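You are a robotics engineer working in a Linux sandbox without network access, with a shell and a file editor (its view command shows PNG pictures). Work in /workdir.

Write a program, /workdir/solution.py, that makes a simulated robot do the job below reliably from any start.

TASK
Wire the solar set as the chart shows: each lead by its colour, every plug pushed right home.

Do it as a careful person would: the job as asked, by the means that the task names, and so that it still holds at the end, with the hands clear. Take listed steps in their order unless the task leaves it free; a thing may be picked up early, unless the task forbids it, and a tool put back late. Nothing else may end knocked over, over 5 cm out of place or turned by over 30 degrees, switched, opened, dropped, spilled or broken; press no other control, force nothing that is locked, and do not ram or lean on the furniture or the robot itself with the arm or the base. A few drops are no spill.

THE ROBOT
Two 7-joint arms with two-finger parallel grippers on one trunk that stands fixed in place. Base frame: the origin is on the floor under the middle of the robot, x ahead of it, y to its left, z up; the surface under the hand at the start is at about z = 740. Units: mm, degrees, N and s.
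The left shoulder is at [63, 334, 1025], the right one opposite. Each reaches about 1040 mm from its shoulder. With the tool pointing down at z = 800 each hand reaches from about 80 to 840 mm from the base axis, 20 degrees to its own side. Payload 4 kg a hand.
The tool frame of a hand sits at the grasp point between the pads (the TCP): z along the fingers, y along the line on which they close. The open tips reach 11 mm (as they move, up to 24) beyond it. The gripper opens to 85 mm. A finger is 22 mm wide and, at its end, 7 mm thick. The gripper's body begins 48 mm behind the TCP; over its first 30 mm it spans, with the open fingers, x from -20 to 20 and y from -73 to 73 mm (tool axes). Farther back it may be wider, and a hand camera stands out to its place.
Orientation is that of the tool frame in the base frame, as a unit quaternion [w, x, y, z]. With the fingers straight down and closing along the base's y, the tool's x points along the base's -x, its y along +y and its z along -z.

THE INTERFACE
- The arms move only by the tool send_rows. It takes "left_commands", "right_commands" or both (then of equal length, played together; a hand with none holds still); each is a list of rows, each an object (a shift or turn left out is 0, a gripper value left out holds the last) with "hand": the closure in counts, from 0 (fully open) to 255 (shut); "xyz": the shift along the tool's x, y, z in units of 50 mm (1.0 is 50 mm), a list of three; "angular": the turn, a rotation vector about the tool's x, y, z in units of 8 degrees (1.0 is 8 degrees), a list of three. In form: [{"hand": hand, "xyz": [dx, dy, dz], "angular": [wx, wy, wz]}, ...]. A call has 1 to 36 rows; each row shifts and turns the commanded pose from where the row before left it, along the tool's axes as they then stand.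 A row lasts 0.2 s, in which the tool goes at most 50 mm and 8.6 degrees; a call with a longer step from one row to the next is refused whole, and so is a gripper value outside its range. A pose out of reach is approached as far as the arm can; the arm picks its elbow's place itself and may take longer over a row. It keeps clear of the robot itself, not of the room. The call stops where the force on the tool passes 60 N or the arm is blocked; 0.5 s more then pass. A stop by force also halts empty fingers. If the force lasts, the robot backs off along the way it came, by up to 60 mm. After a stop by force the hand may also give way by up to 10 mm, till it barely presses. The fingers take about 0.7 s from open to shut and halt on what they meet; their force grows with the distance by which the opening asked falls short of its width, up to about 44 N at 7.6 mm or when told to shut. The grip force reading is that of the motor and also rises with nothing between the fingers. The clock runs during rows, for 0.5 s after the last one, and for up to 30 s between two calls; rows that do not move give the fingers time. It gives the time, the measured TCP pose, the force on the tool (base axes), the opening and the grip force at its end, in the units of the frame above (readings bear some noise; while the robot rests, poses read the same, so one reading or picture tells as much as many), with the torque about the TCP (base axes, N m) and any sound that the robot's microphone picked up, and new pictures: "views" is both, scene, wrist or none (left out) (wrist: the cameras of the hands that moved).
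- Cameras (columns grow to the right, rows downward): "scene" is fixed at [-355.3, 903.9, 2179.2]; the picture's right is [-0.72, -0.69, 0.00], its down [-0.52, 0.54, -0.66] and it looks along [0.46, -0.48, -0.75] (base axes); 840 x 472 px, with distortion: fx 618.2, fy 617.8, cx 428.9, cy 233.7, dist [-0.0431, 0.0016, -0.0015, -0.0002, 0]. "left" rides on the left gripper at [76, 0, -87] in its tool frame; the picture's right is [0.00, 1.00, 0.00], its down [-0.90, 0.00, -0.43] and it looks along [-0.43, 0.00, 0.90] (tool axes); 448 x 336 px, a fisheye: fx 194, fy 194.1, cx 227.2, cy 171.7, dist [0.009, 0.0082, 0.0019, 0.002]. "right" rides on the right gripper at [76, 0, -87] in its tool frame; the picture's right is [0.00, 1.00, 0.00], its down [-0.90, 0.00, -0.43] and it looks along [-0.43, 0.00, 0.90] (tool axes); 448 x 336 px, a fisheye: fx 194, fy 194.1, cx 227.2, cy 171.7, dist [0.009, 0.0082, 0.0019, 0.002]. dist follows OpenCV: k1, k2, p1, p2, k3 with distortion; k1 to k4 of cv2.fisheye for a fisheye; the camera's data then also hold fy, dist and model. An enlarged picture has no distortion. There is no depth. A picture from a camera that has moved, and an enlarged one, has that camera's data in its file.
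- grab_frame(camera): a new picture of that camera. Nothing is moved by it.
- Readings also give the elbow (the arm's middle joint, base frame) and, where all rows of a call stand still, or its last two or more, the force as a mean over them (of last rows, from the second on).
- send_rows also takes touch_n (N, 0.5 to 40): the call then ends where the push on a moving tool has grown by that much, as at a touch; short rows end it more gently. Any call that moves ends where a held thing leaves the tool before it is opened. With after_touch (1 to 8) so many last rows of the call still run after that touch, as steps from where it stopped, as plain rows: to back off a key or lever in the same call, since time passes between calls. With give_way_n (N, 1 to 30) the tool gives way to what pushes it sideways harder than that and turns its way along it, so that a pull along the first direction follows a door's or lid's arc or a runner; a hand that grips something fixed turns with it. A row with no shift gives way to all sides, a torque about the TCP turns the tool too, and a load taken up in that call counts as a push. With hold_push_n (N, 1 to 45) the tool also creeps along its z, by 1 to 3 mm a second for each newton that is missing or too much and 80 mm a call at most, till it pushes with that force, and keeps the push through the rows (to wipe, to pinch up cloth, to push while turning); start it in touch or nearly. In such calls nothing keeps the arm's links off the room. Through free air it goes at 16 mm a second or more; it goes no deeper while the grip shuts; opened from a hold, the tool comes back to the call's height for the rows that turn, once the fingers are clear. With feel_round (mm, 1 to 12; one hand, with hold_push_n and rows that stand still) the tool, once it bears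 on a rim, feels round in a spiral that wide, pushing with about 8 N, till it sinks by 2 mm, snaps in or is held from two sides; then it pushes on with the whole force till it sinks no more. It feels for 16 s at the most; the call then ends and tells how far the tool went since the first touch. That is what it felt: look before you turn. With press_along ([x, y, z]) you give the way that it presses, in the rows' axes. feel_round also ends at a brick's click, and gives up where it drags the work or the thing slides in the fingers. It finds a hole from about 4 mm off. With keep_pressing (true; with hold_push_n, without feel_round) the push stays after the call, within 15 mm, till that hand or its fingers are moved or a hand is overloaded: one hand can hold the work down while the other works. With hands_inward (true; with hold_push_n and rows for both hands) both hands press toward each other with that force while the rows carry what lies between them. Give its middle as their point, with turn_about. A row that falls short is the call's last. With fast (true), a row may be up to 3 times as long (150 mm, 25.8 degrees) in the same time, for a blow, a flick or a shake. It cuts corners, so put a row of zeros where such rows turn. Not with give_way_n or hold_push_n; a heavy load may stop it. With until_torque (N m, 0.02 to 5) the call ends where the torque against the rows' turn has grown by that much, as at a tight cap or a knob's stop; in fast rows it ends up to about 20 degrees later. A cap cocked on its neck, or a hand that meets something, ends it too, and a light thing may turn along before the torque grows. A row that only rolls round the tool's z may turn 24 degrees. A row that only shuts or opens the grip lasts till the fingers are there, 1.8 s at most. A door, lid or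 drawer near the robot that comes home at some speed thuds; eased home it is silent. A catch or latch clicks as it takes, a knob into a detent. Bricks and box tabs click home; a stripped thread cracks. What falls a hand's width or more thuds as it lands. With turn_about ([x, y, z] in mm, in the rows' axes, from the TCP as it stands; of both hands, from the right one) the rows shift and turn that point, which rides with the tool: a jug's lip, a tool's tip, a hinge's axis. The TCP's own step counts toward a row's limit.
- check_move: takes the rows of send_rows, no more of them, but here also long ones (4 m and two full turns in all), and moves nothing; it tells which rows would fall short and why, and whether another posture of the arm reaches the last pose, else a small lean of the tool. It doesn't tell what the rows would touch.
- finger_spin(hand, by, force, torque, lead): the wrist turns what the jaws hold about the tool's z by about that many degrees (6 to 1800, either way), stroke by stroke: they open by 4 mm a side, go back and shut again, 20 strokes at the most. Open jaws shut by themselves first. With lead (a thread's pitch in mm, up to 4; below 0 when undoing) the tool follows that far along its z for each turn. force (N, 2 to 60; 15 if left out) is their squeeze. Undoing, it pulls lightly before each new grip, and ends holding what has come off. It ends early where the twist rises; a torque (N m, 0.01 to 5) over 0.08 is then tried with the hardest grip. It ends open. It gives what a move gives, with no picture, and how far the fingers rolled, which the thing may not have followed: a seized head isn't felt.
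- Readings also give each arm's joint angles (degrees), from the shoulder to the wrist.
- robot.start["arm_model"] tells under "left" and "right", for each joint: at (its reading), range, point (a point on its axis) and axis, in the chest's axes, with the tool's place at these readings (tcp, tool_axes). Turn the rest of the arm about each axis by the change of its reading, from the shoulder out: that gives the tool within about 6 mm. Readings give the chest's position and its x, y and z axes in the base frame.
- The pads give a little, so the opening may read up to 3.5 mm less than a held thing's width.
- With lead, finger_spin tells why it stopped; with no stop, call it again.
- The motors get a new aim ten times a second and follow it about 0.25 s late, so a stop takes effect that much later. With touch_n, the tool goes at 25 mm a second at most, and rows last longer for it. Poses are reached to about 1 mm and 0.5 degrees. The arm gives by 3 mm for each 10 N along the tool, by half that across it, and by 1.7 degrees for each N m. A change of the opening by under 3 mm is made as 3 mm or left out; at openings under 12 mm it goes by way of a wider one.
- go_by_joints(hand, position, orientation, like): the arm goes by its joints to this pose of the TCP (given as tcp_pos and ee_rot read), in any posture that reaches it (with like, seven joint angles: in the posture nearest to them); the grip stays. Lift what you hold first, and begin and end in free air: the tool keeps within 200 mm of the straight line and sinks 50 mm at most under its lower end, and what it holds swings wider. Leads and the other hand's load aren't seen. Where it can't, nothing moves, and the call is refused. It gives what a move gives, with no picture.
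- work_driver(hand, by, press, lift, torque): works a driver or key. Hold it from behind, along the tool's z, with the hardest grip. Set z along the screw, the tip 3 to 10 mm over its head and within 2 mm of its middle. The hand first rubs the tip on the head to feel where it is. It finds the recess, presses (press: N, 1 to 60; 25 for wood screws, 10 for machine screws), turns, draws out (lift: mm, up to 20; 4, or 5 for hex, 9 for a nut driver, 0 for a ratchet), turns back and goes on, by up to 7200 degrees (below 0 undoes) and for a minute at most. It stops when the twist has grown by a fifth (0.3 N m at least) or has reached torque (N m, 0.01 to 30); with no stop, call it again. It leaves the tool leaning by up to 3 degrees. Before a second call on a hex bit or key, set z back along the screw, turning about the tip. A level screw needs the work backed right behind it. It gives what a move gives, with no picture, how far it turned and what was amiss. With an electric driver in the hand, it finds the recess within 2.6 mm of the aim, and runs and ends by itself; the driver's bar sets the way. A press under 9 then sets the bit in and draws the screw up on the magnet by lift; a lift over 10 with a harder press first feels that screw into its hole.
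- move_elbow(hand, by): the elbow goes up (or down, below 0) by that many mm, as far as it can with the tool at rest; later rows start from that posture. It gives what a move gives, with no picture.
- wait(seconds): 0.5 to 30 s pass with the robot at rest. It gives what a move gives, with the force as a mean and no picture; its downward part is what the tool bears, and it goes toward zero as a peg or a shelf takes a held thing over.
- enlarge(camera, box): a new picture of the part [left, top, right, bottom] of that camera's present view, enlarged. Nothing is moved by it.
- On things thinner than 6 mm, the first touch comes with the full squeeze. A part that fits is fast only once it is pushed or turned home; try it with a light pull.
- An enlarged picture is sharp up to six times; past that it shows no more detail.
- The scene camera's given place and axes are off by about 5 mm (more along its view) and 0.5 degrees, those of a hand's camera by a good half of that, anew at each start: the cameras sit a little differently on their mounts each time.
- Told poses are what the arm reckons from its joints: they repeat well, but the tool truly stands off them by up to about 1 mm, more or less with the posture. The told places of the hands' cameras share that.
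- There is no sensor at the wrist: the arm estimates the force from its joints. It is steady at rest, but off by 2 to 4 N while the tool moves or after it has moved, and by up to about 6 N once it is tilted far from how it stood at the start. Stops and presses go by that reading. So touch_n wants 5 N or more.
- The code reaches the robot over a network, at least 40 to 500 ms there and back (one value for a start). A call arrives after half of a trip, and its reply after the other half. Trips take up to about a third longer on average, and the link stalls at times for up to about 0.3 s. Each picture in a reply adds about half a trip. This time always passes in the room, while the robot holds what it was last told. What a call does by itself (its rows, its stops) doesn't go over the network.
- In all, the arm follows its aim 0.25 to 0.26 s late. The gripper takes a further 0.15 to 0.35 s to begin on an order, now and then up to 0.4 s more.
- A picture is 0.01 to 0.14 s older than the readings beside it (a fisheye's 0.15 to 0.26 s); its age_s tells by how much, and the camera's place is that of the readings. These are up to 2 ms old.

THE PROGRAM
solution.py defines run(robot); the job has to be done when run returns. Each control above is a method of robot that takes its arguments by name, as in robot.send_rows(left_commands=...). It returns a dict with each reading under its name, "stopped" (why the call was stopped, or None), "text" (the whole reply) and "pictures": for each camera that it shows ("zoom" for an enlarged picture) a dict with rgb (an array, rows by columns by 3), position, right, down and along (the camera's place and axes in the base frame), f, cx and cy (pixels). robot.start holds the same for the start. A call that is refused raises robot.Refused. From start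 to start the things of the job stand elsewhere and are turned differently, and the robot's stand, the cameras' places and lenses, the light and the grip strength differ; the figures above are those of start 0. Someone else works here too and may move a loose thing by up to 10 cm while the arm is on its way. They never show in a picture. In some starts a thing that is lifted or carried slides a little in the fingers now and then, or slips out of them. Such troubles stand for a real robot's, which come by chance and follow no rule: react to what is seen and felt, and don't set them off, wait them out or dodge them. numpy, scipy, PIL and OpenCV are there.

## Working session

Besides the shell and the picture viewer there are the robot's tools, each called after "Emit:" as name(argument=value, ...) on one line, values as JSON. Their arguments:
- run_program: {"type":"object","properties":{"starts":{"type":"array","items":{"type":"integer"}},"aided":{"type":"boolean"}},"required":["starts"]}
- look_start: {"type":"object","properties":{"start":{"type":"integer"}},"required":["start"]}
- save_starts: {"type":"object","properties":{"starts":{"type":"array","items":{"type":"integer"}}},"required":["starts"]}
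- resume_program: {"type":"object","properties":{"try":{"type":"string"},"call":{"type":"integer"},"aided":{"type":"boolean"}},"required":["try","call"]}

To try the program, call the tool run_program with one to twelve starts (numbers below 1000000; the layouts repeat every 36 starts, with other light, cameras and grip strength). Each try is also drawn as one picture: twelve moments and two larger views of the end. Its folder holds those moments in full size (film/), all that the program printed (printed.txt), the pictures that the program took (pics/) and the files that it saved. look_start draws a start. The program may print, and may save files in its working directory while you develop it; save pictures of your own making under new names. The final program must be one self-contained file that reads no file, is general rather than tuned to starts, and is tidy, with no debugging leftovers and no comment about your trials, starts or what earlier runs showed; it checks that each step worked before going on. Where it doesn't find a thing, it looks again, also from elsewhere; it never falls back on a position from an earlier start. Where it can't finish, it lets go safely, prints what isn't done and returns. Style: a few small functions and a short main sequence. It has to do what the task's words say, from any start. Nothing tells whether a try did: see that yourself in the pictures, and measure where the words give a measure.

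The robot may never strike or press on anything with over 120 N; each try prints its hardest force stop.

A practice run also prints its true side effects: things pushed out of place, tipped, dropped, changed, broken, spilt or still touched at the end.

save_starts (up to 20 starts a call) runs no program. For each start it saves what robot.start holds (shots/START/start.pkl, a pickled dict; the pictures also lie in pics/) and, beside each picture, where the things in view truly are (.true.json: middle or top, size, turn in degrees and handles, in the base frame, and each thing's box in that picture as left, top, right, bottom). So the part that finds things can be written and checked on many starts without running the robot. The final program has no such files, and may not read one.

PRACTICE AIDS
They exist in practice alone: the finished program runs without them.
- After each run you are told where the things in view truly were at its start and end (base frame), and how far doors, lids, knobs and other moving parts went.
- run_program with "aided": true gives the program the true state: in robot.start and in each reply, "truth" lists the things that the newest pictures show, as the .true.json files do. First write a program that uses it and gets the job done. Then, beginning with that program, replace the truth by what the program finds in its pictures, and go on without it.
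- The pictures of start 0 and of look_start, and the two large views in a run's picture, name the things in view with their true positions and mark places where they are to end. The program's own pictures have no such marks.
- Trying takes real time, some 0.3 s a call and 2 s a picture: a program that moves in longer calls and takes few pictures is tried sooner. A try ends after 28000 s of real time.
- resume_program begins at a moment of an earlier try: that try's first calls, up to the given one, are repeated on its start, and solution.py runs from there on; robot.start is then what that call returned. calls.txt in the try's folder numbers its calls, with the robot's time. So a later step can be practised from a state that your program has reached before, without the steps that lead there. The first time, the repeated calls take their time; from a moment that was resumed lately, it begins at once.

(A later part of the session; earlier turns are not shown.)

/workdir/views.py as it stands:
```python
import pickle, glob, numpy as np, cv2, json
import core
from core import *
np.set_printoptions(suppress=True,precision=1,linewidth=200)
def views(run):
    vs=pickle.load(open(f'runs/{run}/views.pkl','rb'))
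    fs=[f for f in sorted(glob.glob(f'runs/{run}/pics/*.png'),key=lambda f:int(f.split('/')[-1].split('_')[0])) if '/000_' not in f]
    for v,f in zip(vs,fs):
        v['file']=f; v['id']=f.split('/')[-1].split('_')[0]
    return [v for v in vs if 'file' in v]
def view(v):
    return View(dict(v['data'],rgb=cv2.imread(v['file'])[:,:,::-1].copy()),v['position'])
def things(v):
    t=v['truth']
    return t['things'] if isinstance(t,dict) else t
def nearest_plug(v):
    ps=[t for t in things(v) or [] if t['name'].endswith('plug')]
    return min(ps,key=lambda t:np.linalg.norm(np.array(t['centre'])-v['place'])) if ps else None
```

```bash
cd /workdir && ls && wc -l core.py dev.py efit.py views.py && cat core.py
```

```text
base.py
cam.py
core.py
dev.py
efit.py
fit.py
pics
ring.py
runs
sheet.py
shots
solution.py
start0
tmp
views.py
  581 core.py
   32 dev.py
   57 efit.py
   18 views.py
  688 total
"""Wire the solar set: eight plugs into eight sockets, found with the hand cameras."""
from dataclasses import dataclass
from itertools import product

import cv2
import numpy as np
from scipy.ndimage import map_coordinates, maximum_filter
from scipy.optimize import minimize
from scipy.spatial.transform import Rotation

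# ---- What the chart and the labels say ----
CHART = {"PANEL": "yellow", "BATTERY": "red", "LAMP": "white", "PUMP": "blue"}
PORTS = ("BATTERY", "PANEL", "PUMP", "LAMP")  # on the controller, from left to right

# ---- Sizes (mm) ----
TABLE = 740.0
SOCKET_Z = TABLE + 40
HOUSINGS = {"PANEL": (47, 80), "BATTERY": (60, 115), "LAMP": (41, 190), "PUMP": (60, 155),
            "CONTROLLER": (30, 76)}  # half the width about a socket, height
PLUG_HALF, BODY_END, PIN_END = 8.0, 15.0, 24.0  # from the middle of a plug
OPEN, SHUT = 170, 255  # gripper counts; OPEN is about 28 mm
PITCH = 25.0  # the fingers lean forward, which keeps the hand clear of the housings
X, Y, Z = np.eye(3)


class Trouble(Exception):
    """A step did not work."""


# ---- Geometry ----

def turn(axis, degrees):
    return Rotation.from_rotvec(np.radians(degrees) * axis).as_matrix()


def tool_axes(yaw=0.0, pitch=0.0):
    """Fingers down, leaning by pitch toward the heading yaw; the camera is behind them."""
    return turn(Z, yaw) @ turn(Y, -pitch) @ np.diag([-1.0, 1.0, -1.0])


def circle(n):
    angles = np.linspace(0, 2 * np.pi, n, endpoint=False)
    return np.stack([np.zeros(n), np.cos(angles), np.sin(angles)], axis=1)


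def plug_shape():
    """Corners of a plug's body and of its dark sleeve; x runs toward the pin."""
    square = np.sign(circle(16)) * np.abs(circle(16)) ** 0.43
    body = [s * X + r * square for s, r in ((15, 7), (13, 8), (-12, 8), (-15, 6))]
    sleeve = [s * X + r * circle(12) for s, r in ((-15, 4.2), (-24, 3.0))]
    return np.vstack(body), np.vstack(sleeve)


BODY, SLEEVE = plug_shape()


@dataclass
class Plug:
    colour: str
    middle: np.ndarray
    yaw: float
    score: float


@dataclass
class Socket:
    name: str
    housing: str
    place: np.ndarray
    filled: bool = False

    @property
    def colour(self):
        return CHART[self.name]


# ---- Pictures ----

def ramp(value, low, high):
    return np.clip((value - low) / (high - low), 0, 1)


class View:
    """A picture with its camera, sampled at points in space."""

    def __init__(self, picture, position):
        self.data, self.position = picture, position
        self.axes = np.array([picture["right"], picture["down"], picture["along"]])
        self.log = np.log(picture["rgb"].astype(np.float32) + 8)

    def project(self, points):
        x, y, z = np.moveaxis((points - self.position) @ self.axes.T, -1, 0)
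        if self.data.get("model") == "fisheye":
            radius = np.hypot(x, y) + 1e-9
            angle = np.arctan2(radius, z)
            scale = angle * np.polyval([*self.data["dist"][::-1], 1], angle ** 2) / radius
        else:
            scale = 1 / np.maximum(z, 1e-3)
        f = self.data["f"]
        return np.stack([self.data["cx"] + f * x * scale,
                         self.data["cy"] + self.data.get("fy", f) * y * scale], axis=-1)

    def at(self, image, points):
        return sample(image, self.project(points))

    def colours(self, table):
        """How much each pixel (0 to 1) is of each colour, judged against the table's colour."""
        r, g, b = np.moveaxis(cv2.GaussianBlur(self.log, (0, 0), 0.6) - table, -1, 0)
        red, blue, light = r - g, b - g, (r + g + b) / 3
        cool = blue - red
        return {"red": ramp(red, 0.2, 0.5) * ramp(blue, -0.3, -0.1),
                "yellow": ramp(-blue - red, 0.15, 0.45) * ramp(-cool, -0.1, 0.1),
                "blue": ramp(cool, 0.7, 1.0) * ramp(blue, 0.25, 0.45),
                "green": ramp(-blue - red, 0.15, 0.3) * ramp(cool, 0.3, 0.45),
                "white": ramp(cool, 0.15, 0.35) * ramp(-cool, -1.0, -0.75) * ramp(light, -0.4, -0.1),
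                "dark": ramp(-light, 0.3, 0.9)}


def sample(image, pixels):
    where = [pixels[..., 1], pixels[..., 0]]
    if image.ndim == 2:
        return map_coordinates(image, where, order=1)
    return np.stack([map_coordinates(image[..., c], where, order=1) for c in range(3)], axis=-1)


def grid(xs, ys, z):
    x, y = np.meshgrid(xs, ys, indexing="ij")
    return np.stack([x, y, np.full(x.shape, z)], axis=-1)


def peaks(image, size, least):
    return [tuple(p) for p in np.argwhere((image == maximum_filter(image, size)) & (image > least))]


def outline(pixels, n=48):
    """Points spread along the convex outline of the pixels, and the outward normals there."""
    hull = cv2.convexHull(pixels.astype(np.float32))[:, 0].astype(float)
    sides = np.roll(hull, -1, axis=0) - hull
    lengths = np.linalg.norm(sides, axis=1)
    ends = np.cumsum(lengths)
    way = (np.arange(n) + 0.5) * ends[-1] / n
    side = np.searchsorted(ends, way)
    along = sides[side] / lengths[side, None]
    points = hull[side] + along * (way - ends[side] + lengths[side])[:, None]
    return points, along[:, ::-1] * [1, -1]


def contrast(view, shapes, gap):
    """How well the outlines of shapes, as (corners, map of their colour), lie on edges."""
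    total = 0.0
    for corners, inside in shapes:
        points, out = outline(view.project(corners))
        step = sample(view.log, points - gap * out) - sample(view.log, points + gap * out)
        step = np.tanh(1.5 * np.linalg.norm(step, axis=1))
        total += np.mean(step * sample(inside, points - (gap + 1) * out))
    return total / len(shapes)


def fit(view, shapes_at, guesses, steps, gaps):
    """The parameters, and their score, with which shapes_at() fits the picture best."""
    best = max(guesses, key=lambda p: contrast(view, shapes_at(np.asarray(p, float)), gaps[0]))
    for gap in gaps:
        simplex = np.vstack([best, best + np.diag(steps) * gap / gaps[0]])
        found = minimize(lambda p: -contrast(view, shapes_at(p), gap), best, method="Nelder-Mead",
                         options={"initial_simplex": simplex, "xatol": 0.02, "fatol": 1e-4})
        best = found.x
    return best, -found.fun


# ---- The hands ----

class Hand:
    """One arm with its camera. Both hands share the dict of the latest readings."""

    def __init__(self, robot, side, readings):
        self.robot, self.side, self.readings = robot, side, readings
        self.sign = 1 if side == "left" else -1
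        self.shoulder = np.add(robot.start["arm_model"][side]["point"][1], readings["chest position"])
        self.camera = robot.start["pictures"][side]
        self.mount = self.axes.T @ (self.camera["position"] - self.place)
        self.optics = np.array([self.camera[k] for k in ("right", "down", "along")]) @ self.axes
        self.table = None

    def read(self, name):
        return np.array(self.readings[f"{self.side}_{name}"], float)

    @property
    def place(self):
        return self.read("tcp_pos")

    @property
    def axes(self):
        return Rotation.from_quat(np.roll(self.read("ee_rot"), -1)).as_matrix()

    def rows(self, poses, step=np.inf, swing=np.inf):
        place, axes, rows = self.place, self.axes, []
        for goal, goal_axes in poses:
            spin = Rotation.from_matrix(axes.T @ goal_axes).as_rotvec(degrees=True)
            n = 1 + int(max(np.linalg.norm(goal - place) / step, np.linalg.norm(spin) / swing))
            for i in range(n):
                now = axes @ turn(spin, i / n)
                rows.append({"xyz": list(now.T @ (goal - place) / n / 50), "angular": list(spin / n / 8)})
            place, axes = goal, goal_axes
        return rows

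    def send(self, rows, **options):
        for i in range(0, len(rows), 36):
            reply = self.robot.send_rows(**{f"{self.side}_commands": rows[i:i + 36]}, **options)
            self.readings.update(reply)
            if reply["stopped"]:
                break
        return reply

    def reaches(self, *poses):
        reply = self.robot.check_move(**{f"{self.side}_commands": self.rows(poses)})
        return "fall short" not in reply["text"]

    def move(self, *poses, step=40.0):
        """Go through the poses in straight lines and come to rest at the last."""
        reply = self.send(self.rows(poses, step, 8.0) + [{}])
        if not reply["stopped"] and np.linalg.norm(self.place - poses[-1][0]) > 2:
            reply = self.send(self.rows(poses[-1:], step, 8.0) + [{}])
        if reply["stopped"] or np.linalg.norm(self.place - poses[-1][0]) > 5:
            raise Trouble(f"the {self.side} hand fell short ({reply['stopped']})")

    def travel(self, place, axes):
        """Go to a pose high over the table, in another posture if the joints call for it."""
        if not self.reaches((place, axes)):
            quaternion = np.roll(Rotation.from_matrix(axes).as_quat(), 1)
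            try:
                self.readings.update(self.robot.go_by_joints(
                    hand=self.side, position=list(place), orientation=list(quaternion)))
            except self.robot.Refused as refusal:
                raise Trouble(f"the {self.side} hand is out of reach") from refusal
        self.move((place, axes))

    def grip(self, counts):
        self.send([{"hand": counts}, {}])
        return float(self.read("opening"))

    def look(self, point=None, size=90):
        """A picture of the hand's camera: the whole view, or enlarged about a point."""
        position = self.place + self.axes @ self.mount
        if point is None:
            return View(self.robot.grab_frame(camera=self.side)["pictures"][self.side], position)
        lens = dict(self.camera, **dict(zip(("right", "down", "along"), self.optics @ self.axes.T)))
        corner = View(lens, position).project(point) - size / 2
        left, top = np.clip(corner, 0, np.subtract(self.camera["rgb"].shape[1::-1], size)).astype(int).tolist()
        box = [left, top, left + size, top + size]
        return View(self.robot.enlarge(camera=self.side, box=box)["pictures"]["zoom"], position)

    def camera_at(self, position, axes):
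        """The pose of the hand that puts its camera at that position."""
        return position - axes @ self.mount, axes


def calibrate(hand):
    """Find where the camera truly sits on the hand, from the look of the two finger pads."""
    half = hand.grip(OPEN) / 2
    view = hand.look(hand.place + hand.axes @ [10, 0, 5])
    pads = [np.array([[10.0, side * (half + y), z] for y in (0.9, 6.2) for z in (-12.5, 22.0)])
            for side in (1, -1)]
    pads = [hand.place + pad @ hand.axes.T for pad in pads]
    grey = view.log.mean(axis=2)
    level = np.median(view.at(grey, np.array([pad.mean(axis=0) for pad in pads])))
    anything = np.ones_like(grey)
    guesses = [g @ view.axes for g in product(np.arange(-6, 6.1), np.arange(-6, 6.1, 1.5), (-3, 0, 3))]
    shift, score = fit(view, lambda p: [(pad - p, anything) for pad in pads], guesses, [1, 1, 1], (4, 1.5))
    print("CAL", hand.side, half, (hand.mount + hand.axes.T @ shift).round(2), round(score, 2))
    hand.mount = hand.mount + hand.axes.T @ shift


# ---- Finding things ----

def find_controller(hands):
    """The foot of the green controller's front, at its middle."""
    for x, y in ((400, 130), (460, 220), (340, 220)):
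        for hand in hands:
            hand.travel(np.array([x, hand.sign * y, 1020.0]), tool_axes(0, 28))
        found = []
        for hand in hands:
            view = hand.look()
            near = view.at(view.log, grid(np.arange(x + 20, x + 130, 5), hand.sign * y + np.arange(-200, 200, 5), TABLE))
            hand.table = np.median(near, axis=(0, 1))
            points = grid(np.arange(400, 900, 2), np.arange(-400, 400, 2), TABLE)
            green = view.at(view.colours(hand.table)["green"], points) > 0.5
            count, labels, stats, _ = cv2.connectedComponentsWithStats(green.astype(np.uint8))
            if count > 1 and stats[1:, 4].max() > 1000:
                blob = points[labels == 1 + stats[1:, 4].argmax()]
                foot = blob[blob[:, 0] < blob[:, 0].min() + 20]
                found.append([np.percentile(foot[:, 0], 10) - 8, np.mean(foot[:, 1]), TABLE])
        if found:
            return np.mean(found, axis=0)
    raise Trouble("no controller in sight")


def lookouts(hands, origin, shift=(0, 0, 0)):
    """Bring the cameras to four places along the table in turn, and park each hand after."""
    for hand in hands:
        for side in (125, 375):
            hand.travel(*hand.camera_at(origin + [-170, hand.sign * side, 290] + shift, tool_axes(0, 7)))
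            yield hand
        park(hand, origin)


def park(hand, origin):
    hand.travel(origin + [-200, hand.sign * 520, 260], tool_axes(0, 7))


def rings_in(view, table, origin):
    """Sockets in a picture, each as (place, colour of its housing): a pale ring round a hole."""
    points = grid(origin[0] + np.arange(-25, 25.0), view.position[1] + np.arange(-170, 170, 0.5), SOCKET_Z)
    grey = view.log.mean(axis=2)
    hole = np.mean([view.at(grey, points + d) for d in circle(3)], axis=0)
    ring = np.array([view.at(grey, points + d) for d in 4.9 * circle(10)])
    score = (ring.mean(axis=0) - 1.5 * ring.std(axis=0) - hole) * (hole > 1)
    colours = view.colours(table)
    for peak in peaks(score, (51, 61), 0.9):
        around = {c: view.at(colours[c], points[peak] + 12 * circle(12)).mean() for c in ("red", "blue", "green")}
        colour = max(around, key=around.get)
        yield points[peak], colour if around[colour] > 0.4 else "pale"


def find_sockets(hands, origin):
    seen = []
    for shift in ((0, 0, 0), (-30, 60, -50), (-30, -60, -50)):
        for hand in lookouts(hands, origin, shift):
            view = hand.look(np.array([origin[0], hand.place[1], SOCKET_Z]), 200)
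            for place, colour in rings_in(view, hand.table, origin):
                if all(abs(place[1] - other[1]) > 20 for other, _ in seen):
                    seen.append((place, colour))
        seen.sort(key=lambda ring: -ring[0][1])
        print("RINGS", origin.round(), [(p.round(1).tolist(), c) for p, c in seen])
        of = {c: [p for p, colour in seen if colour == c] for c in ("green", "red", "blue", "pale")}
        if [len(places) for places in of.values()] == [4, 1, 1, 2]:
            loads = zip(("BATTERY", "PUMP", "PANEL", "LAMP"), of["red"] + of["blue"] + of["pale"])
            return ([Socket(name, "CONTROLLER", place) for name, place in zip(PORTS, of["green"])]
                    + [Socket(name, name, place) for name, place in loads])
    raise Trouble("not all sockets are in sight")


def plugs_in(view, table, colour, xs, ys):
    """Loose plugs of a colour on that part of the table, the best first."""
    colours = view.colours(table)
    own, dark = colours[colour], colours["dark"]
    points = grid(xs, ys, TABLE + PLUG_HALF + 2)
    pitch = xs[1] - xs[0]
    filled = cv2.GaussianBlur(view.at(own, points), (0, 0), 5 / pitch)
    body = grid([-11, -5, 0, 5, 11], [-5, 0, 5], 2).reshape(-1, 3)
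    beside = np.array([[x, y, 0] for x in (-12, 0, 12) for y in (-16, 16)] + [[27, y, 0] for y in (-5, 5)])
    sleeve, cable = np.array([[-19, 0, 1], [-22, 0, 1]]), np.array([[-28, 0, 0], [-32, 0, -1]])
    yaws = np.arange(-180, 180, 7.5)
    turns = np.array([turn(Z, yaw) for yaw in yaws])
    found = []
    for peak in peaks(filled, int(20 / pitch), 0.55):
        middles = points[peak] + grid(np.arange(-6, 7, 1.5), np.arange(-6, 7, 1.5), -2).reshape(-1, 3)

        def mean(image, spots):
            return view.at(image, middles[:, None, None] + spots @ turns.transpose(0, 2, 1)).mean(axis=-1)

        score = (mean(own, body) - mean(own, beside)
                 + 0.3 * (mean(dark, sleeve) - mean(own, sleeve) + mean(own, cable)))
        i, j = np.unravel_index(score.argmax(), score.shape)
        found.append(Plug(colour, middles[i], yaws[j], score[i, j]))
    return sorted((plug for plug in found if plug.score > 0.75), key=lambda plug: -plug.score)


def hidden(view, point, sockets):
    """Whether the line of sight to a point of the table meets a housing or a seated plug."""
    line = point + np.linspace(0, 0.5, 60)[:, None] * (view.position - point)
    seated = [s.place - 18 * X for s in sockets if s.filled]
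    return in_housing(line, sockets, 0).any() or any(
        (np.abs(line - middle) < [26, 13, 10]).all(axis=1).any() for middle in seated)


def in_housing(points, sockets, margin):
    inside = np.zeros(len(points), bool)
    for socket in sockets:
        half, height = HOUSINGS[socket.housing]
        x, y, _ = (points - socket.place).T
        inside |= (x > -margin) & (abs(y) < half + margin) & (points[:, 2] < TABLE + height + margin)
    return inside


def find_plugs(hands, origin, sockets, shift=(0, 0, 0)):
    found = []
    for hand in lookouts(hands, origin, shift):
        view = hand.look()
        xs, ys = origin[0] + np.arange(-320, 70, 2), view.position[1] + np.arange(-300, 300, 2)
        for colour in {s.colour for s in sockets if not s.filled}:
            for plug in plugs_in(view, hand.table, colour, xs, ys):
                if not hidden(view, plug.middle, sockets):
                    plug.score -= abs(plug.middle[1] - view.position[1]) / 1500
                    found.append(plug)
    plugs = []
    for plug in sorted(found, key=lambda plug: -plug.score):
        same = [other for other in plugs if other.colour == plug.colour]
        wanted = sum(s.colour == plug.colour and not s.filled for s in sockets)
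        if len(same) < wanted and all(np.linalg.norm(plug.middle - o.middle) > 15 for o in same):
            plugs.append(plug)
    return plugs


def plug_outlines(view, table, colour):
    colours = view.colours(table)
    return lambda middle, axes: [(middle + BODY @ axes.T, colours[colour])] * 2 + [
        (middle + SLEEVE @ axes.T, colours["dark"])]


def look_closely(hand, plug, pitch):
    """The plug's place again, seen down the line on which the fingers will come."""
    axes = tool_axes(plug.yaw, pitch)
    hand.travel(*hand.camera_at(plug.middle - 260 * axes[:, 2], axes))
    view = hand.look(plug.middle, 100)
    around = np.arange(-50, 50, 1.5)
    near = plugs_in(view, hand.table, plug.colour, plug.middle[0] + around, plug.middle[1] + around)
    if not near:
        raise Trouble(f"the {plug.colour} plug is not where it was")
    near = min(near, key=lambda other: np.linalg.norm(other.middle - plug.middle))
    outlines = plug_outlines(view, hand.table, plug.colour)
    (dx, dy, yaw), score = fit(view, lambda p: outlines(near.middle + [p[0], p[1], 0], turn(Z, p[2])),
                               [(0, 0, near.yaw)], [1.5, 1.5, 5], (4, 1.5))
    print("CLOSE", (near.middle + [dx, dy, 0]).round(1), round(yaw, 1), round(score, 2), round(near.score, 2))
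    return Plug(plug.colour, near.middle + [dx, dy, 0], yaw, score)


# ---- Picking and plugging ----

def hold_offset(pitch):
    """From a level plug's middle to the TCP: behind its front, the finger tips just off the table."""
    lean = np.radians(pitch)
    return np.array([-1 - 24 * np.sin(lean), 0, 24 * np.cos(lean) + 11 * np.sin(lean) + 2 - PLUG_HALF])


def holding(middle, plug_axes, pitch):
    """The pose of the hand that holds a plug so."""
    return middle + plug_axes @ hold_offset(pitch), plug_axes @ tool_axes(0, pitch)


def stretch(hand, pose):
    place, axes = pose
    return np.linalg.norm(place - 310 * axes[:, 2] - hand.shoulder)


def roll_for(hand, socket, pitch):
    """The least roll about the round pin with which the hand reaches the socket, or None."""
    for roll in (0, 10, 20, 30):
        axes = turn(X, -hand.sign * roll)
        if stretch(hand, holding(socket.place, axes, pitch)) < 700:
            return axes
    return None


def pick(hand, plug, pitch):
    plug = look_closely(hand, plug, pitch)
    place, axes = holding(plug.middle, turn(Z, plug.yaw), pitch)
    hand.move((place - 100 * axes[:, 2], axes), (place - 25 * axes[:, 2], axes))
    reply = hand.send(hand.rows([(place, axes)], 5) + [{}], touch_n=10)
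    opening = hand.grip(SHUT)
    hand.look(plug.middle + 10 * axes[:, 0], 110)
    print("PICK", hand.place - place, reply["stopped"], opening)
    hand.move((place - 60 * axes[:, 2], axes), step=20)
    if not 13 < hand.read("opening") < 20:
        raise Trouble(f"the {plug.colour} plug is not in the fingers")


def held_plug(hand, view, colour, pitch):
    """The middle and the axes of the plug in the fingers."""
    level = hand.axes @ tool_axes(0, pitch).T
    middle = hand.place - level @ hold_offset(pitch)
    outlines = plug_outlines(view, hand.table, colour)

    def pose(p):
        return middle + level @ [p[0], 0, p[1]], level @ turn(Y, p[2])

    guesses = list(product(np.arange(-10, 10.1, 2), np.arange(-8, 8.1, 1), np.arange(-24, 25, 8)))
    slide, score = fit(view, lambda p: outlines(*pose(p)), guesses, [1, 1, 4], (5, 2))
    print("HELD", slide.round(1), round(score, 2))
    return pose(slide * 0)


def ring_place(view, guess):
    grey = view.log.mean(axis=2)
    level = np.median(view.at(grey, guess + 4 * circle(8)))
    dark = ramp(level - grey, 0.2, 0.6)
    anything = np.ones_like(grey)
    guesses = list(product(np.arange(-5, 5.1, 0.5), np.arange(-4, 4.1, 0.5)))
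    shift, score = fit(view, lambda p: [(guess + [0, *p] + 3.2 * circle(24), dark), (guess + [0, *p] + 7.8 * circle(24), 1 - dark)],
                       guesses, [0.5, 0.5], (3, 1.5))
    shift = np.array([0, *shift])
    print("RING", (guess + shift).round(1), shift.round(1), round(score, 2))
    return guess + shift * Y


def push_home(hand, gap):
    """Push straight ahead till the plug snaps in; then take the load off the arm."""
    start, axes, rest = hand.place, hand.axes, hand.read("ft_force")
    sent, snapped = 0.0, False
    for advance in [gap + 8] + [4] * 8:
        rows = [{"xyz": list(axes.T @ X * 2 / 50)}] * round(advance / 2)
        reply = hand.send(rows + [{}, {}])
        sent += 2 * len(rows)
        push, depth = (rest - hand.read("ft_force"))[0], hand.place[0] - start[0] - gap
        print("   push", round(push, 1), round(depth, 1), "snap" in reply["text"], (hand.place - start).round(1)[1:], (hand.read("ft_force") - rest).round(1)[1:])
        if snapped or reply["stopped"] or push > 48:
            break
        snapped = "snap" in reply["text"]
    if not reply["stopped"]:
        hand.send([{"xyz": list(axes.T @ (hand.place - start - sent * X) / 3 / 50)}] * 3 + [{}])
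    return snapped


def plug_in(hand, socket, pitch):
    level = roll_for(hand, socket, pitch)
    hand.move(holding(socket.place + [-150, 0, 50], level, pitch),
              holding(socket.place + [-90, 0, 15], level, pitch), step=25)
    hand.move(holding(socket.place - (PIN_END + 22) * X, level, pitch), step=15)
    if hand.read("opening") < 13:
        raise Trouble(f"the {socket.colour} plug slipped out")
    view = hand.look(socket.place - 46 * X + 10 * hand.axes[:, 0], 110)
    middle, axes = held_plug(hand, view, socket.colour, pitch)
    ring = ring_place(view, socket.place)
    carry = level @ axes.T
    goal = (ring - (PIN_END + 4) * X + carry @ (hand.place - middle), carry @ hand.axes)
    hand.move(goal, step=8)
    socket.filled = push_home(hand, 4 + goal[0][0] - hand.place[0])
    if not socket.filled:
        hand.move((hand.place - 40 * X, hand.axes), step=8)
        raise Trouble("no snap")


def let_go(hand):
    hand.grip(OPEN)
    up = hand.place - 50 * hand.axes[:, 2]
    hand.move((up, hand.axes), (np.array([up[0] - 40, up[1], TABLE + 200]), hand.axes), step=25)


def next_job(hands, plugs, sockets):
    jobs = []
    begun = {s.colour for s in sockets if s.filled}
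    order = ["blue", "yellow", "white", "red"]
    for plug, socket, hand in product(plugs, sockets, hands):
        if socket.filled or socket.colour != plug.colour or roll_for(hand, socket, PITCH) is None:
            continue
        reach = stretch(hand, holding(plug.middle, turn(Z, plug.yaw), PITCH))
        mates = [p.middle[1] for p in plugs if p.colour == plug.colour]
        free = [s.place[1] for s in sockets if s.colour == plug.colour and not s.filled]
        crossed = (plug.middle[1] == max(mates)) != (socket.place[1] == max(free))
        if reach < 720:
            jobs.append(((order.index(plug.colour), crossed, socket.housing == "CONTROLLER", reach + stretch(hand, holding(socket.place, np.eye(3), PITCH))), hand, plug, socket))
    if not jobs:
        raise Trouble("no plug in reach")
    return min(jobs, key=lambda job: job[0])[1:]


def run(robot):
    readings = dict(robot.start)
    hands = [Hand(robot, side, readings) for side in ("left", "right")]
    for hand in hands:
        calibrate(hand)
    origin = find_controller(hands)
    sockets = find_sockets(hands, origin)
    origin[0] = np.median([s.place[0] for s in sockets])
    for socket in sockets:
        socket.place[0] = origin[0]
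    for _ in range(10):
        if all(s.filled for s in sockets):
            break
        hand = None
        try:
            plugs = find_plugs(hands, origin, sockets)
            print("PLUGS", [(p.colour[0], *p.middle[:2].round().astype(int).tolist(), int(p.yaw), round(float(p.score), 2)) for p in plugs])
            hand, plug, socket = next_job(hands, plugs, sockets)
            print("JOB", hand.side, plug.colour, plug.middle, socket.name, socket.housing, readings["t"])
            pick(hand, plug, PITCH)
            plug_in(hand, socket, PITCH)
        except Trouble as trouble:
            print("TROUBLE", trouble)
        if hand:
            let_go(hand)
    print("not done:", [(s.name, s.housing) for s in sockets if not s.filled])
```

```bash
cd /workdir && cat dev.py views.py efit.py && cat tmp/t5.py tmp/t7.py tmp/exp2.py
```

```text
# ---- dev ----
import builtins as _b, pickle as _pk, sys as _sys, traceback as _tb
_S = {}
def print(*a): _b.print(*a, file=_S['log']); _S['log'].flush()
class _Robot:
    def __init__(self, robot):
        self._r = robot; self.start = robot.start; self.Refused = robot.Refused; self.n = 0; self.last = None
    def __getattr__(self, name):
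        f = getattr(self._r, name)
        def call(**k):
            self.n += 1
            r = f(**k); self.last = r
            return r
        return call
_look = Hand.look
def _look2(self, *a, **k):
    v = _look(self, *a, **k)
    r = self.robot
    _S['views'].append(dict(n=r.n, who=_sys._getframe(1).f_code.co_name, side=self.side, position=v.position, place=self.place, axes=self.axes,
        opening=float(self.read('opening')), table=self.table, data={k: x for k, x in v.data.items() if k != 'rgb'}, truth=r.last.get('truth'), mount=self.mount))
    _pk.dump(_S['views'], open('views.pkl', 'wb'))
    return v
Hand.look = _look2
_run = run
def run(robot):
    _S['log'] = open('log.txt', 'w'); _S['views'] = []
    np.set_printoptions(suppress=True, precision=1)
    _S['robot'] = _Robot(robot)
    try: _run(_S['robot'])
    except Exception: print('CRASH', _tb.format_exc()); _b.print('CRASH')
import pickle, glob, numpy as np, cv2, json
import core
from core import *
np.set_printoptions(suppress=True,precision=1,linewidth=200)
def views(run):
    vs=pickle.load(open(f'runs/{run}/views.pkl','rb'))
    fs=[f for f in sorted(glob.glob(f'runs/{run}/pics/*.png'),key=lambda f:int(f.split('/')[-1].split('_')[0])) if '/000_' not in f]
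    for v,f in zip(vs,fs):
        v['file']=f; v['id']=f.split('/')[-1].split('_')[0]
    return [v for v in vs if 'file' in v]
def view(v):
    return View(dict(v['data'],rgb=cv2.imread(v['file'])[:,:,::-1].copy()),v['position'])
def things(v):
    t=v['truth']
    return t['things'] if isinstance(t,dict) else t
def nearest_plug(v):
    ps=[t for t in things(v) or [] if t['name'].endswith('plug')]
    return min(ps,key=lambda t:np.linalg.norm(np.array(t['centre'])-v['place'])) if ps else None
from views import *
def arc(x, radius, start, end, n, power=1.0):
    """Points round the x axis at angles from straight up; a power under 1 squares them off."""
    a=np.radians(np.linspace(start,end,n)); p=np.stack([0*a,np.sin(a),np.cos(a)],1)
    return x*X+radius*np.sign(p)*np.abs(p)**power
def segments(*curves):
    return np.concatenate([np.stack([c[:-1],c[1:]],1) for c in curves])
def remap(image,px):
    sh=px.shape[:-1]; p=px.reshape(-1,2).astype(np.float32); n=len(p); pad=(-n)%1000
    p=np.vstack([p,np.zeros((pad,2),np.float32)]).reshape(-1,1000,2)
    return cv2.remap(image,p,None,cv2.INTER_LINEAR,borderMode=cv2.BORDER_REPLICATE).reshape(n+pad,-1)[:n].reshape(*sh,-1)
def edge_score(view,edges,gap,each=False):
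    a,b=np.moveaxis(view.project(edges),-2,0)
    across=(b-a)[...,::-1]*[1,-1]; across*=gap/(np.linalg.norm(across,axis=-1,keepdims=True)+1e-6)
    img=cv2.GaussianBlur(view.log,(0,0),gap/1.5)
    step=np.linalg.norm(remap(img,(a+b)/2+across)-remap(img,(a+b)/2-across),axis=-1)
    s=step/(step+K)
    return s if each else s.mean(-1)
K=0.4
def placed(edges,middle,axes,p):
    rot=Rotation.from_rotvec(p[:,3:],degrees=True).as_matrix()
    return middle+p[:,:3]@axes.T, rot
def fit6(view,edges,middle,axes,spans,first=3000,gaps=(5,3,2,1.3,1,1),frame=None):
    """spans: half ranges of the shift (right, down, along the line of sight) and of the turn about own axes"""
    rng=np.random.default_rng(0)
    if frame is None:
        sight=(middle-view.position)/np.linalg.norm(middle-view.position)
        down=np.cross(sight,view.axes[0]); down/=np.linalg.norm(down)
        frame=np.array([np.cross(down,sight),down,sight])
    spans=np.array(spans,float)
    p=rng.uniform(-1,1,(first,6))*spans
    for gap,spread in zip(gaps,(0.12,0.08,0.05,0.03,0.015,0)):
        m=middle+p[:,:3]@frame; r=axes@Rotation.from_rotvec(p[:,3:],degrees=True).as_matrix()
        score=edge_score(view,m[:,None,None]+np.einsum('nij,mkj->nmki',r,edges,optimize=True),gap)
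        order=np.argsort(-score)[:20]
        best=(m[order[0]],r[order[0]],score[order[0]])
        top=p[order]
        step=np.repeat(top,40,0)+0.6*(top[rng.integers(20,size=800)]-top[rng.integers(20,size=800)])*rng.uniform(size=(800,1))
        p=np.clip(np.vstack([top,step+rng.normal(size=(800,6))*spread*spans*rng.uniform(size=(800,1))]),-spans,spans)
    return best
def held_edges(r1=4.1,r2=3.0,rc=2.15,hr=6.0,xf=13.0,h=8.0,pw=0.43,zs=2.0,xb=-12.5,xe=-24.0):
    line=np.linspace
    return segments(arc(-15,r1,-95,95,13),arc(xe,rc,-80,80,6),arc(-15,hr,-120,120,15,pw),arc(xf,h,-55,55,15,pw),
        *[line([-16,s*(r1-(r1-r2)/9),0],[xe+1,s*(r2+(r1-r2)/9),0],4) for s in (1,-1)],
        *[line([-8,s*h,zs],[xf,s*h,zs],6) for s in (1,-1)],
        *[arc(xb,h,s*80,s*135,6,pw) for s in (1,-1)])
def ring_edges(ro=8.0,ri=3.2): return segments(arc(0,ro,0,360,25),arc(0,ri,0,360,17))
def draw(view,edges,scale=2,box=None,im=None):
    if im is None: im=cv2.resize(np.clip((view.data['rgb'][:,:,::-1]/255.)**0.7*255,0,255).astype(np.uint8),None,fx=scale,fy=scale,interpolation=cv2.INTER_CUBIC)
    for a,b in (view.project(edges)+0.5)*scale-0.5:
        cv2.circle(im,tuple(np.round((a+b)*8).astype(int).tolist()),16,(0,255,0),-1,cv2.LINE_AA,4)
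    return im
RUNS=['015_start4','016_start5','016_start8','016_start13','016_start14']
def row(run):
    l=[x for x in open(f'runs/{run}/log.txt') if x.startswith('ROW')][0].split(); return float(l[1]),float(l[2])
def true_plug(v):
    t=nearest_plug(v); return np.array(t['centre'],float),t
import sys,time; sys.path.insert(0,'/workdir')
from efit import *
from sheet import sheet
def pad_edges(half=14.2,yo=7.0,yr=1.7,tip=23.0,base=-14.0,xn=11.0,xf=-11.0):
    line=np.linspace; c=[]
    for s in (1,-1):
        c+=[line([xn,s*(half+y),base+1],[xn,s*(half+y),tip-1],7) for y in (0,yr,yo)]
        c+=[line([xf,s*half,base+1],[xf,s*half,tip-1],7)]
        c+=[line([xn,s*(half+yr),z],[xn,s*(half+yo),z],6) for z in (tip,base)]
        c+=[line([xn,s*half,tip],[xf,s*half,tip],4)]
    return segments(*c)
P0=dict(half=14.2,yo=7.0,yr=1.7,tip=23.0,base=-14.0,xn=11.0,xf=-11.0)
data=[(run,v,view(v)) for run in RUNS+['012_start0','012_start1','012_start2','014_start3','014_start7','014_start9'] for v in views(run) if v['who']=='calibrate']
if __name__=='__main__':
  ims=[]
  for run,v,V in data:
    m,r,s=fit6(V,pad_edges(**P0),v['place'],v['axes'],[10,10,10,0,0,0],first=6000)
    print(run,v['side'],v['mount']-v['axes'].T@(m-v['place']),round(s,2))
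    ims.append(draw(V,m+pad_edges(**P0)@r.T)[150:750])
  sheet(ims[:4],2,'tmp/a.png',0.95)
import sys,time; sys.path.insert(0,'/workdir'); sys.path.insert(0,'/workdir/tmp')
from t5 import *
P=dict(half=14.2,yo=6.6,yr=1.55,tip=20.4,base=-13.3,xn=11.0,xf=-11.0)
MOUNT={}
for run,v,V in data:
    m,r,s=fit6(V,pad_edges(**P),v['place'],v['axes'],[12,12,12,0,0,0],first=8000); MOUNT[run,v['side']]=v['mount']-v['axes'].T@(m-v['place'])
def cview(run,v):
    v=dict(v,position=v['place']+v['axes']@MOUNT[run,v['side']]); return view(v)
H=[(run,v,cview(run,v)) for run in RUNS+['012_start0','012_start1','012_start2'] for v in views(run) if v['who'] in('before_socket','plug_in')]
def held(Q,k=0):
    out=[]
    for run,v,V in H:
        level=v['axes']@tool_axes(0,25).T; mid=v['place']-level@hold_offset(25)
        out.append(fit6(V,held_edges(**Q),mid,level,[2,12,16,8,45,5],first=6000))
    return out
if __name__=='__main__':
  Q=dict(r1=4.1,r2=3.0,rc=2.15,hr=6.0,xf=13.0,h=8.0,pw=0.43,zs=2.0,xb=-12.5,xe=-24.0)
  for it in range(5):
    F=held(Q)
    E=np.array([[*(m-true_plug(v)[0]),np.degrees(np.arcsin(r[2,0]))-true_plug(v)[1]['tilt']+90] for (m,r,s),(run,v,V) in zip(F,H)])
    print({k:round(x,2) for k,x in Q.items()},np.mean([f[2] for f in F]).round(3),np.median(E,0),1.5*np.median(abs(E-np.median(E,0)),0))
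    if it==4: break
    for k,w in dict(r1=.3,r2=.4,rc=.3,hr=.4,xf=1,pw=.1,zs=2,xb=1.5,xe=1).items():
        c=Q[k]+np.linspace(-w,w,21)
        sc=sum(edge_score(V,np.array([m+held_edges(**dict(Q,**{k:x}))@r.T for x in c]),1.2) for (m,r,s),(run,v,V) in zip(F,H))
        Q[k]=float(c[sc.argmax()])
  for e,f,(run,v,V) in zip(E,F,H):
    if abs(e-np.median(E,0)).max()>2.2: print(run,v['id'],v['side'],e,round(f[2],2),true_plug(v)[1]['tilt'])
  R=[]
  for run,v,V in H:
    if run[:3]=='012': continue
    face,yc=row(run)
    ring=np.array([face,yc+min((360,195,72,24,-24,-72,-182,-335),key=lambda u:abs(u+yc-v['place'][1])),780])
    rm,_,rs=fit6(V,ring_edges(),ring,np.eye(3),[0,5,5,0,0,0],frame=np.eye(3)); R.append([*(rm-ring),rs*10])
  print(np.array(R).T[1:]); print(np.mean(R,0),np.std(R,0))

POSTURE = [-60, 35, -85, 105, 40, 70, 150]
def park2(hand, origin):
    a=tool_axes(0,15); p=origin+[-200,hand.sign*450,280]
    r=hand.robot.go_by_joints(hand=hand.side,position=list(p),orientation=list(np.roll(Rotation.from_matrix(a).as_quat(),1)),like=POSTURE)
    hand.readings.update(r); print('park',hand.side,hand.read('joint angles'),hand.read('elbow'),r['t'],r['stopped'])
def inspect(hand,c):
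    hand.travel(*hand.camera_at(c+[-70,0,282],tool_axes(0,15)))
    return hand.look(c,170)
def grabbed(hand,c): return hand.look(hand.place+hand.axes@[4,0,20],110)
def before_socket(hand): return hand.look(hand.place+hand.axes@[0,0,18],120)
def run(robot):
    readings = dict(robot.start)
    rng=np.random.default_rng(int(readings['left_tcp_pos'][0]*10))
    hands = [Hand(robot, side, readings) for side in ("left", "right")]
    for hand in hands: calibrate(hand)
    origin = find_controller(hands)
    truth=robot.last['truth']
    face=min((555,605,655,705),key=lambda x:abs(x-origin[0])); yc=min((-50,0,50,100),key=lambda y:abs(y-origin[1]))
    origin=np.array([face,yc,740.]); print('ROW',face,yc)
    for hand in hands: park2(hand,origin)
    plugs=sorted([t for t in truth if t['name'].endswith('plug')],key=lambda t:-t['centre'][1])
    for t in plugs:
        c=np.array(t['centre']); yaw=t['yaw']+90
        hand=hands[0] if c[1]>0 else hands[1]
        if c[0]>face-50: continue
        other=hands[1] if c[1]>0 else hands[0]
        if abs(other.place[1])<400: park2(other,origin)
        try:
            inspect(hand,c)
            t=min([u for u in robot.last['truth'] if u['name']==t['name']],key=lambda u:np.linalg.norm(u['centre']-c)); c=np.array(t['centre']); yaw=t['yaw']+90
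            pitch=25+rng.choice([0,0,-10,10,-18,15])
            place,axes=holding(c,turn(Z,yaw),pitch)
            place=place+turn(Z,yaw)@[rng.uniform(-8,5),0,rng.choice([0,0,2,4])]
            v=rng.choice([360,195,72,24,-24,-72,-182,-335]) 
            v=min((360,195,72,24,-24,-72,-182,-335),key=lambda v:abs(v+yc-c[1]+rng.normal()*50))
            s=np.array([face,yc+v,780.])
            front=holding(s+[-48,0,-5],np.eye(3),25)
            plan=[(place+100*Z,axes),(place,axes),(place+80*Z,axes),(front[0]+[-50,0,50],front[1]),front]
            if not hand.reaches(*plan): print('skip',t['name'],c,yaw); continue
            hand.move(*plan[:2]); hand.grip(SHUT); grabbed(hand,c)
            hand.move(*plan[2:]); before_socket(hand)
            print(t['name'],c,yaw,pitch,s,hand.read('joint angles'))
            hand.move(plan[3],plan[2],(place+Z,axes)); hand.grip(OPEN); hand.move((place+200*Z,axes))
        except Trouble as e: print(e)
```

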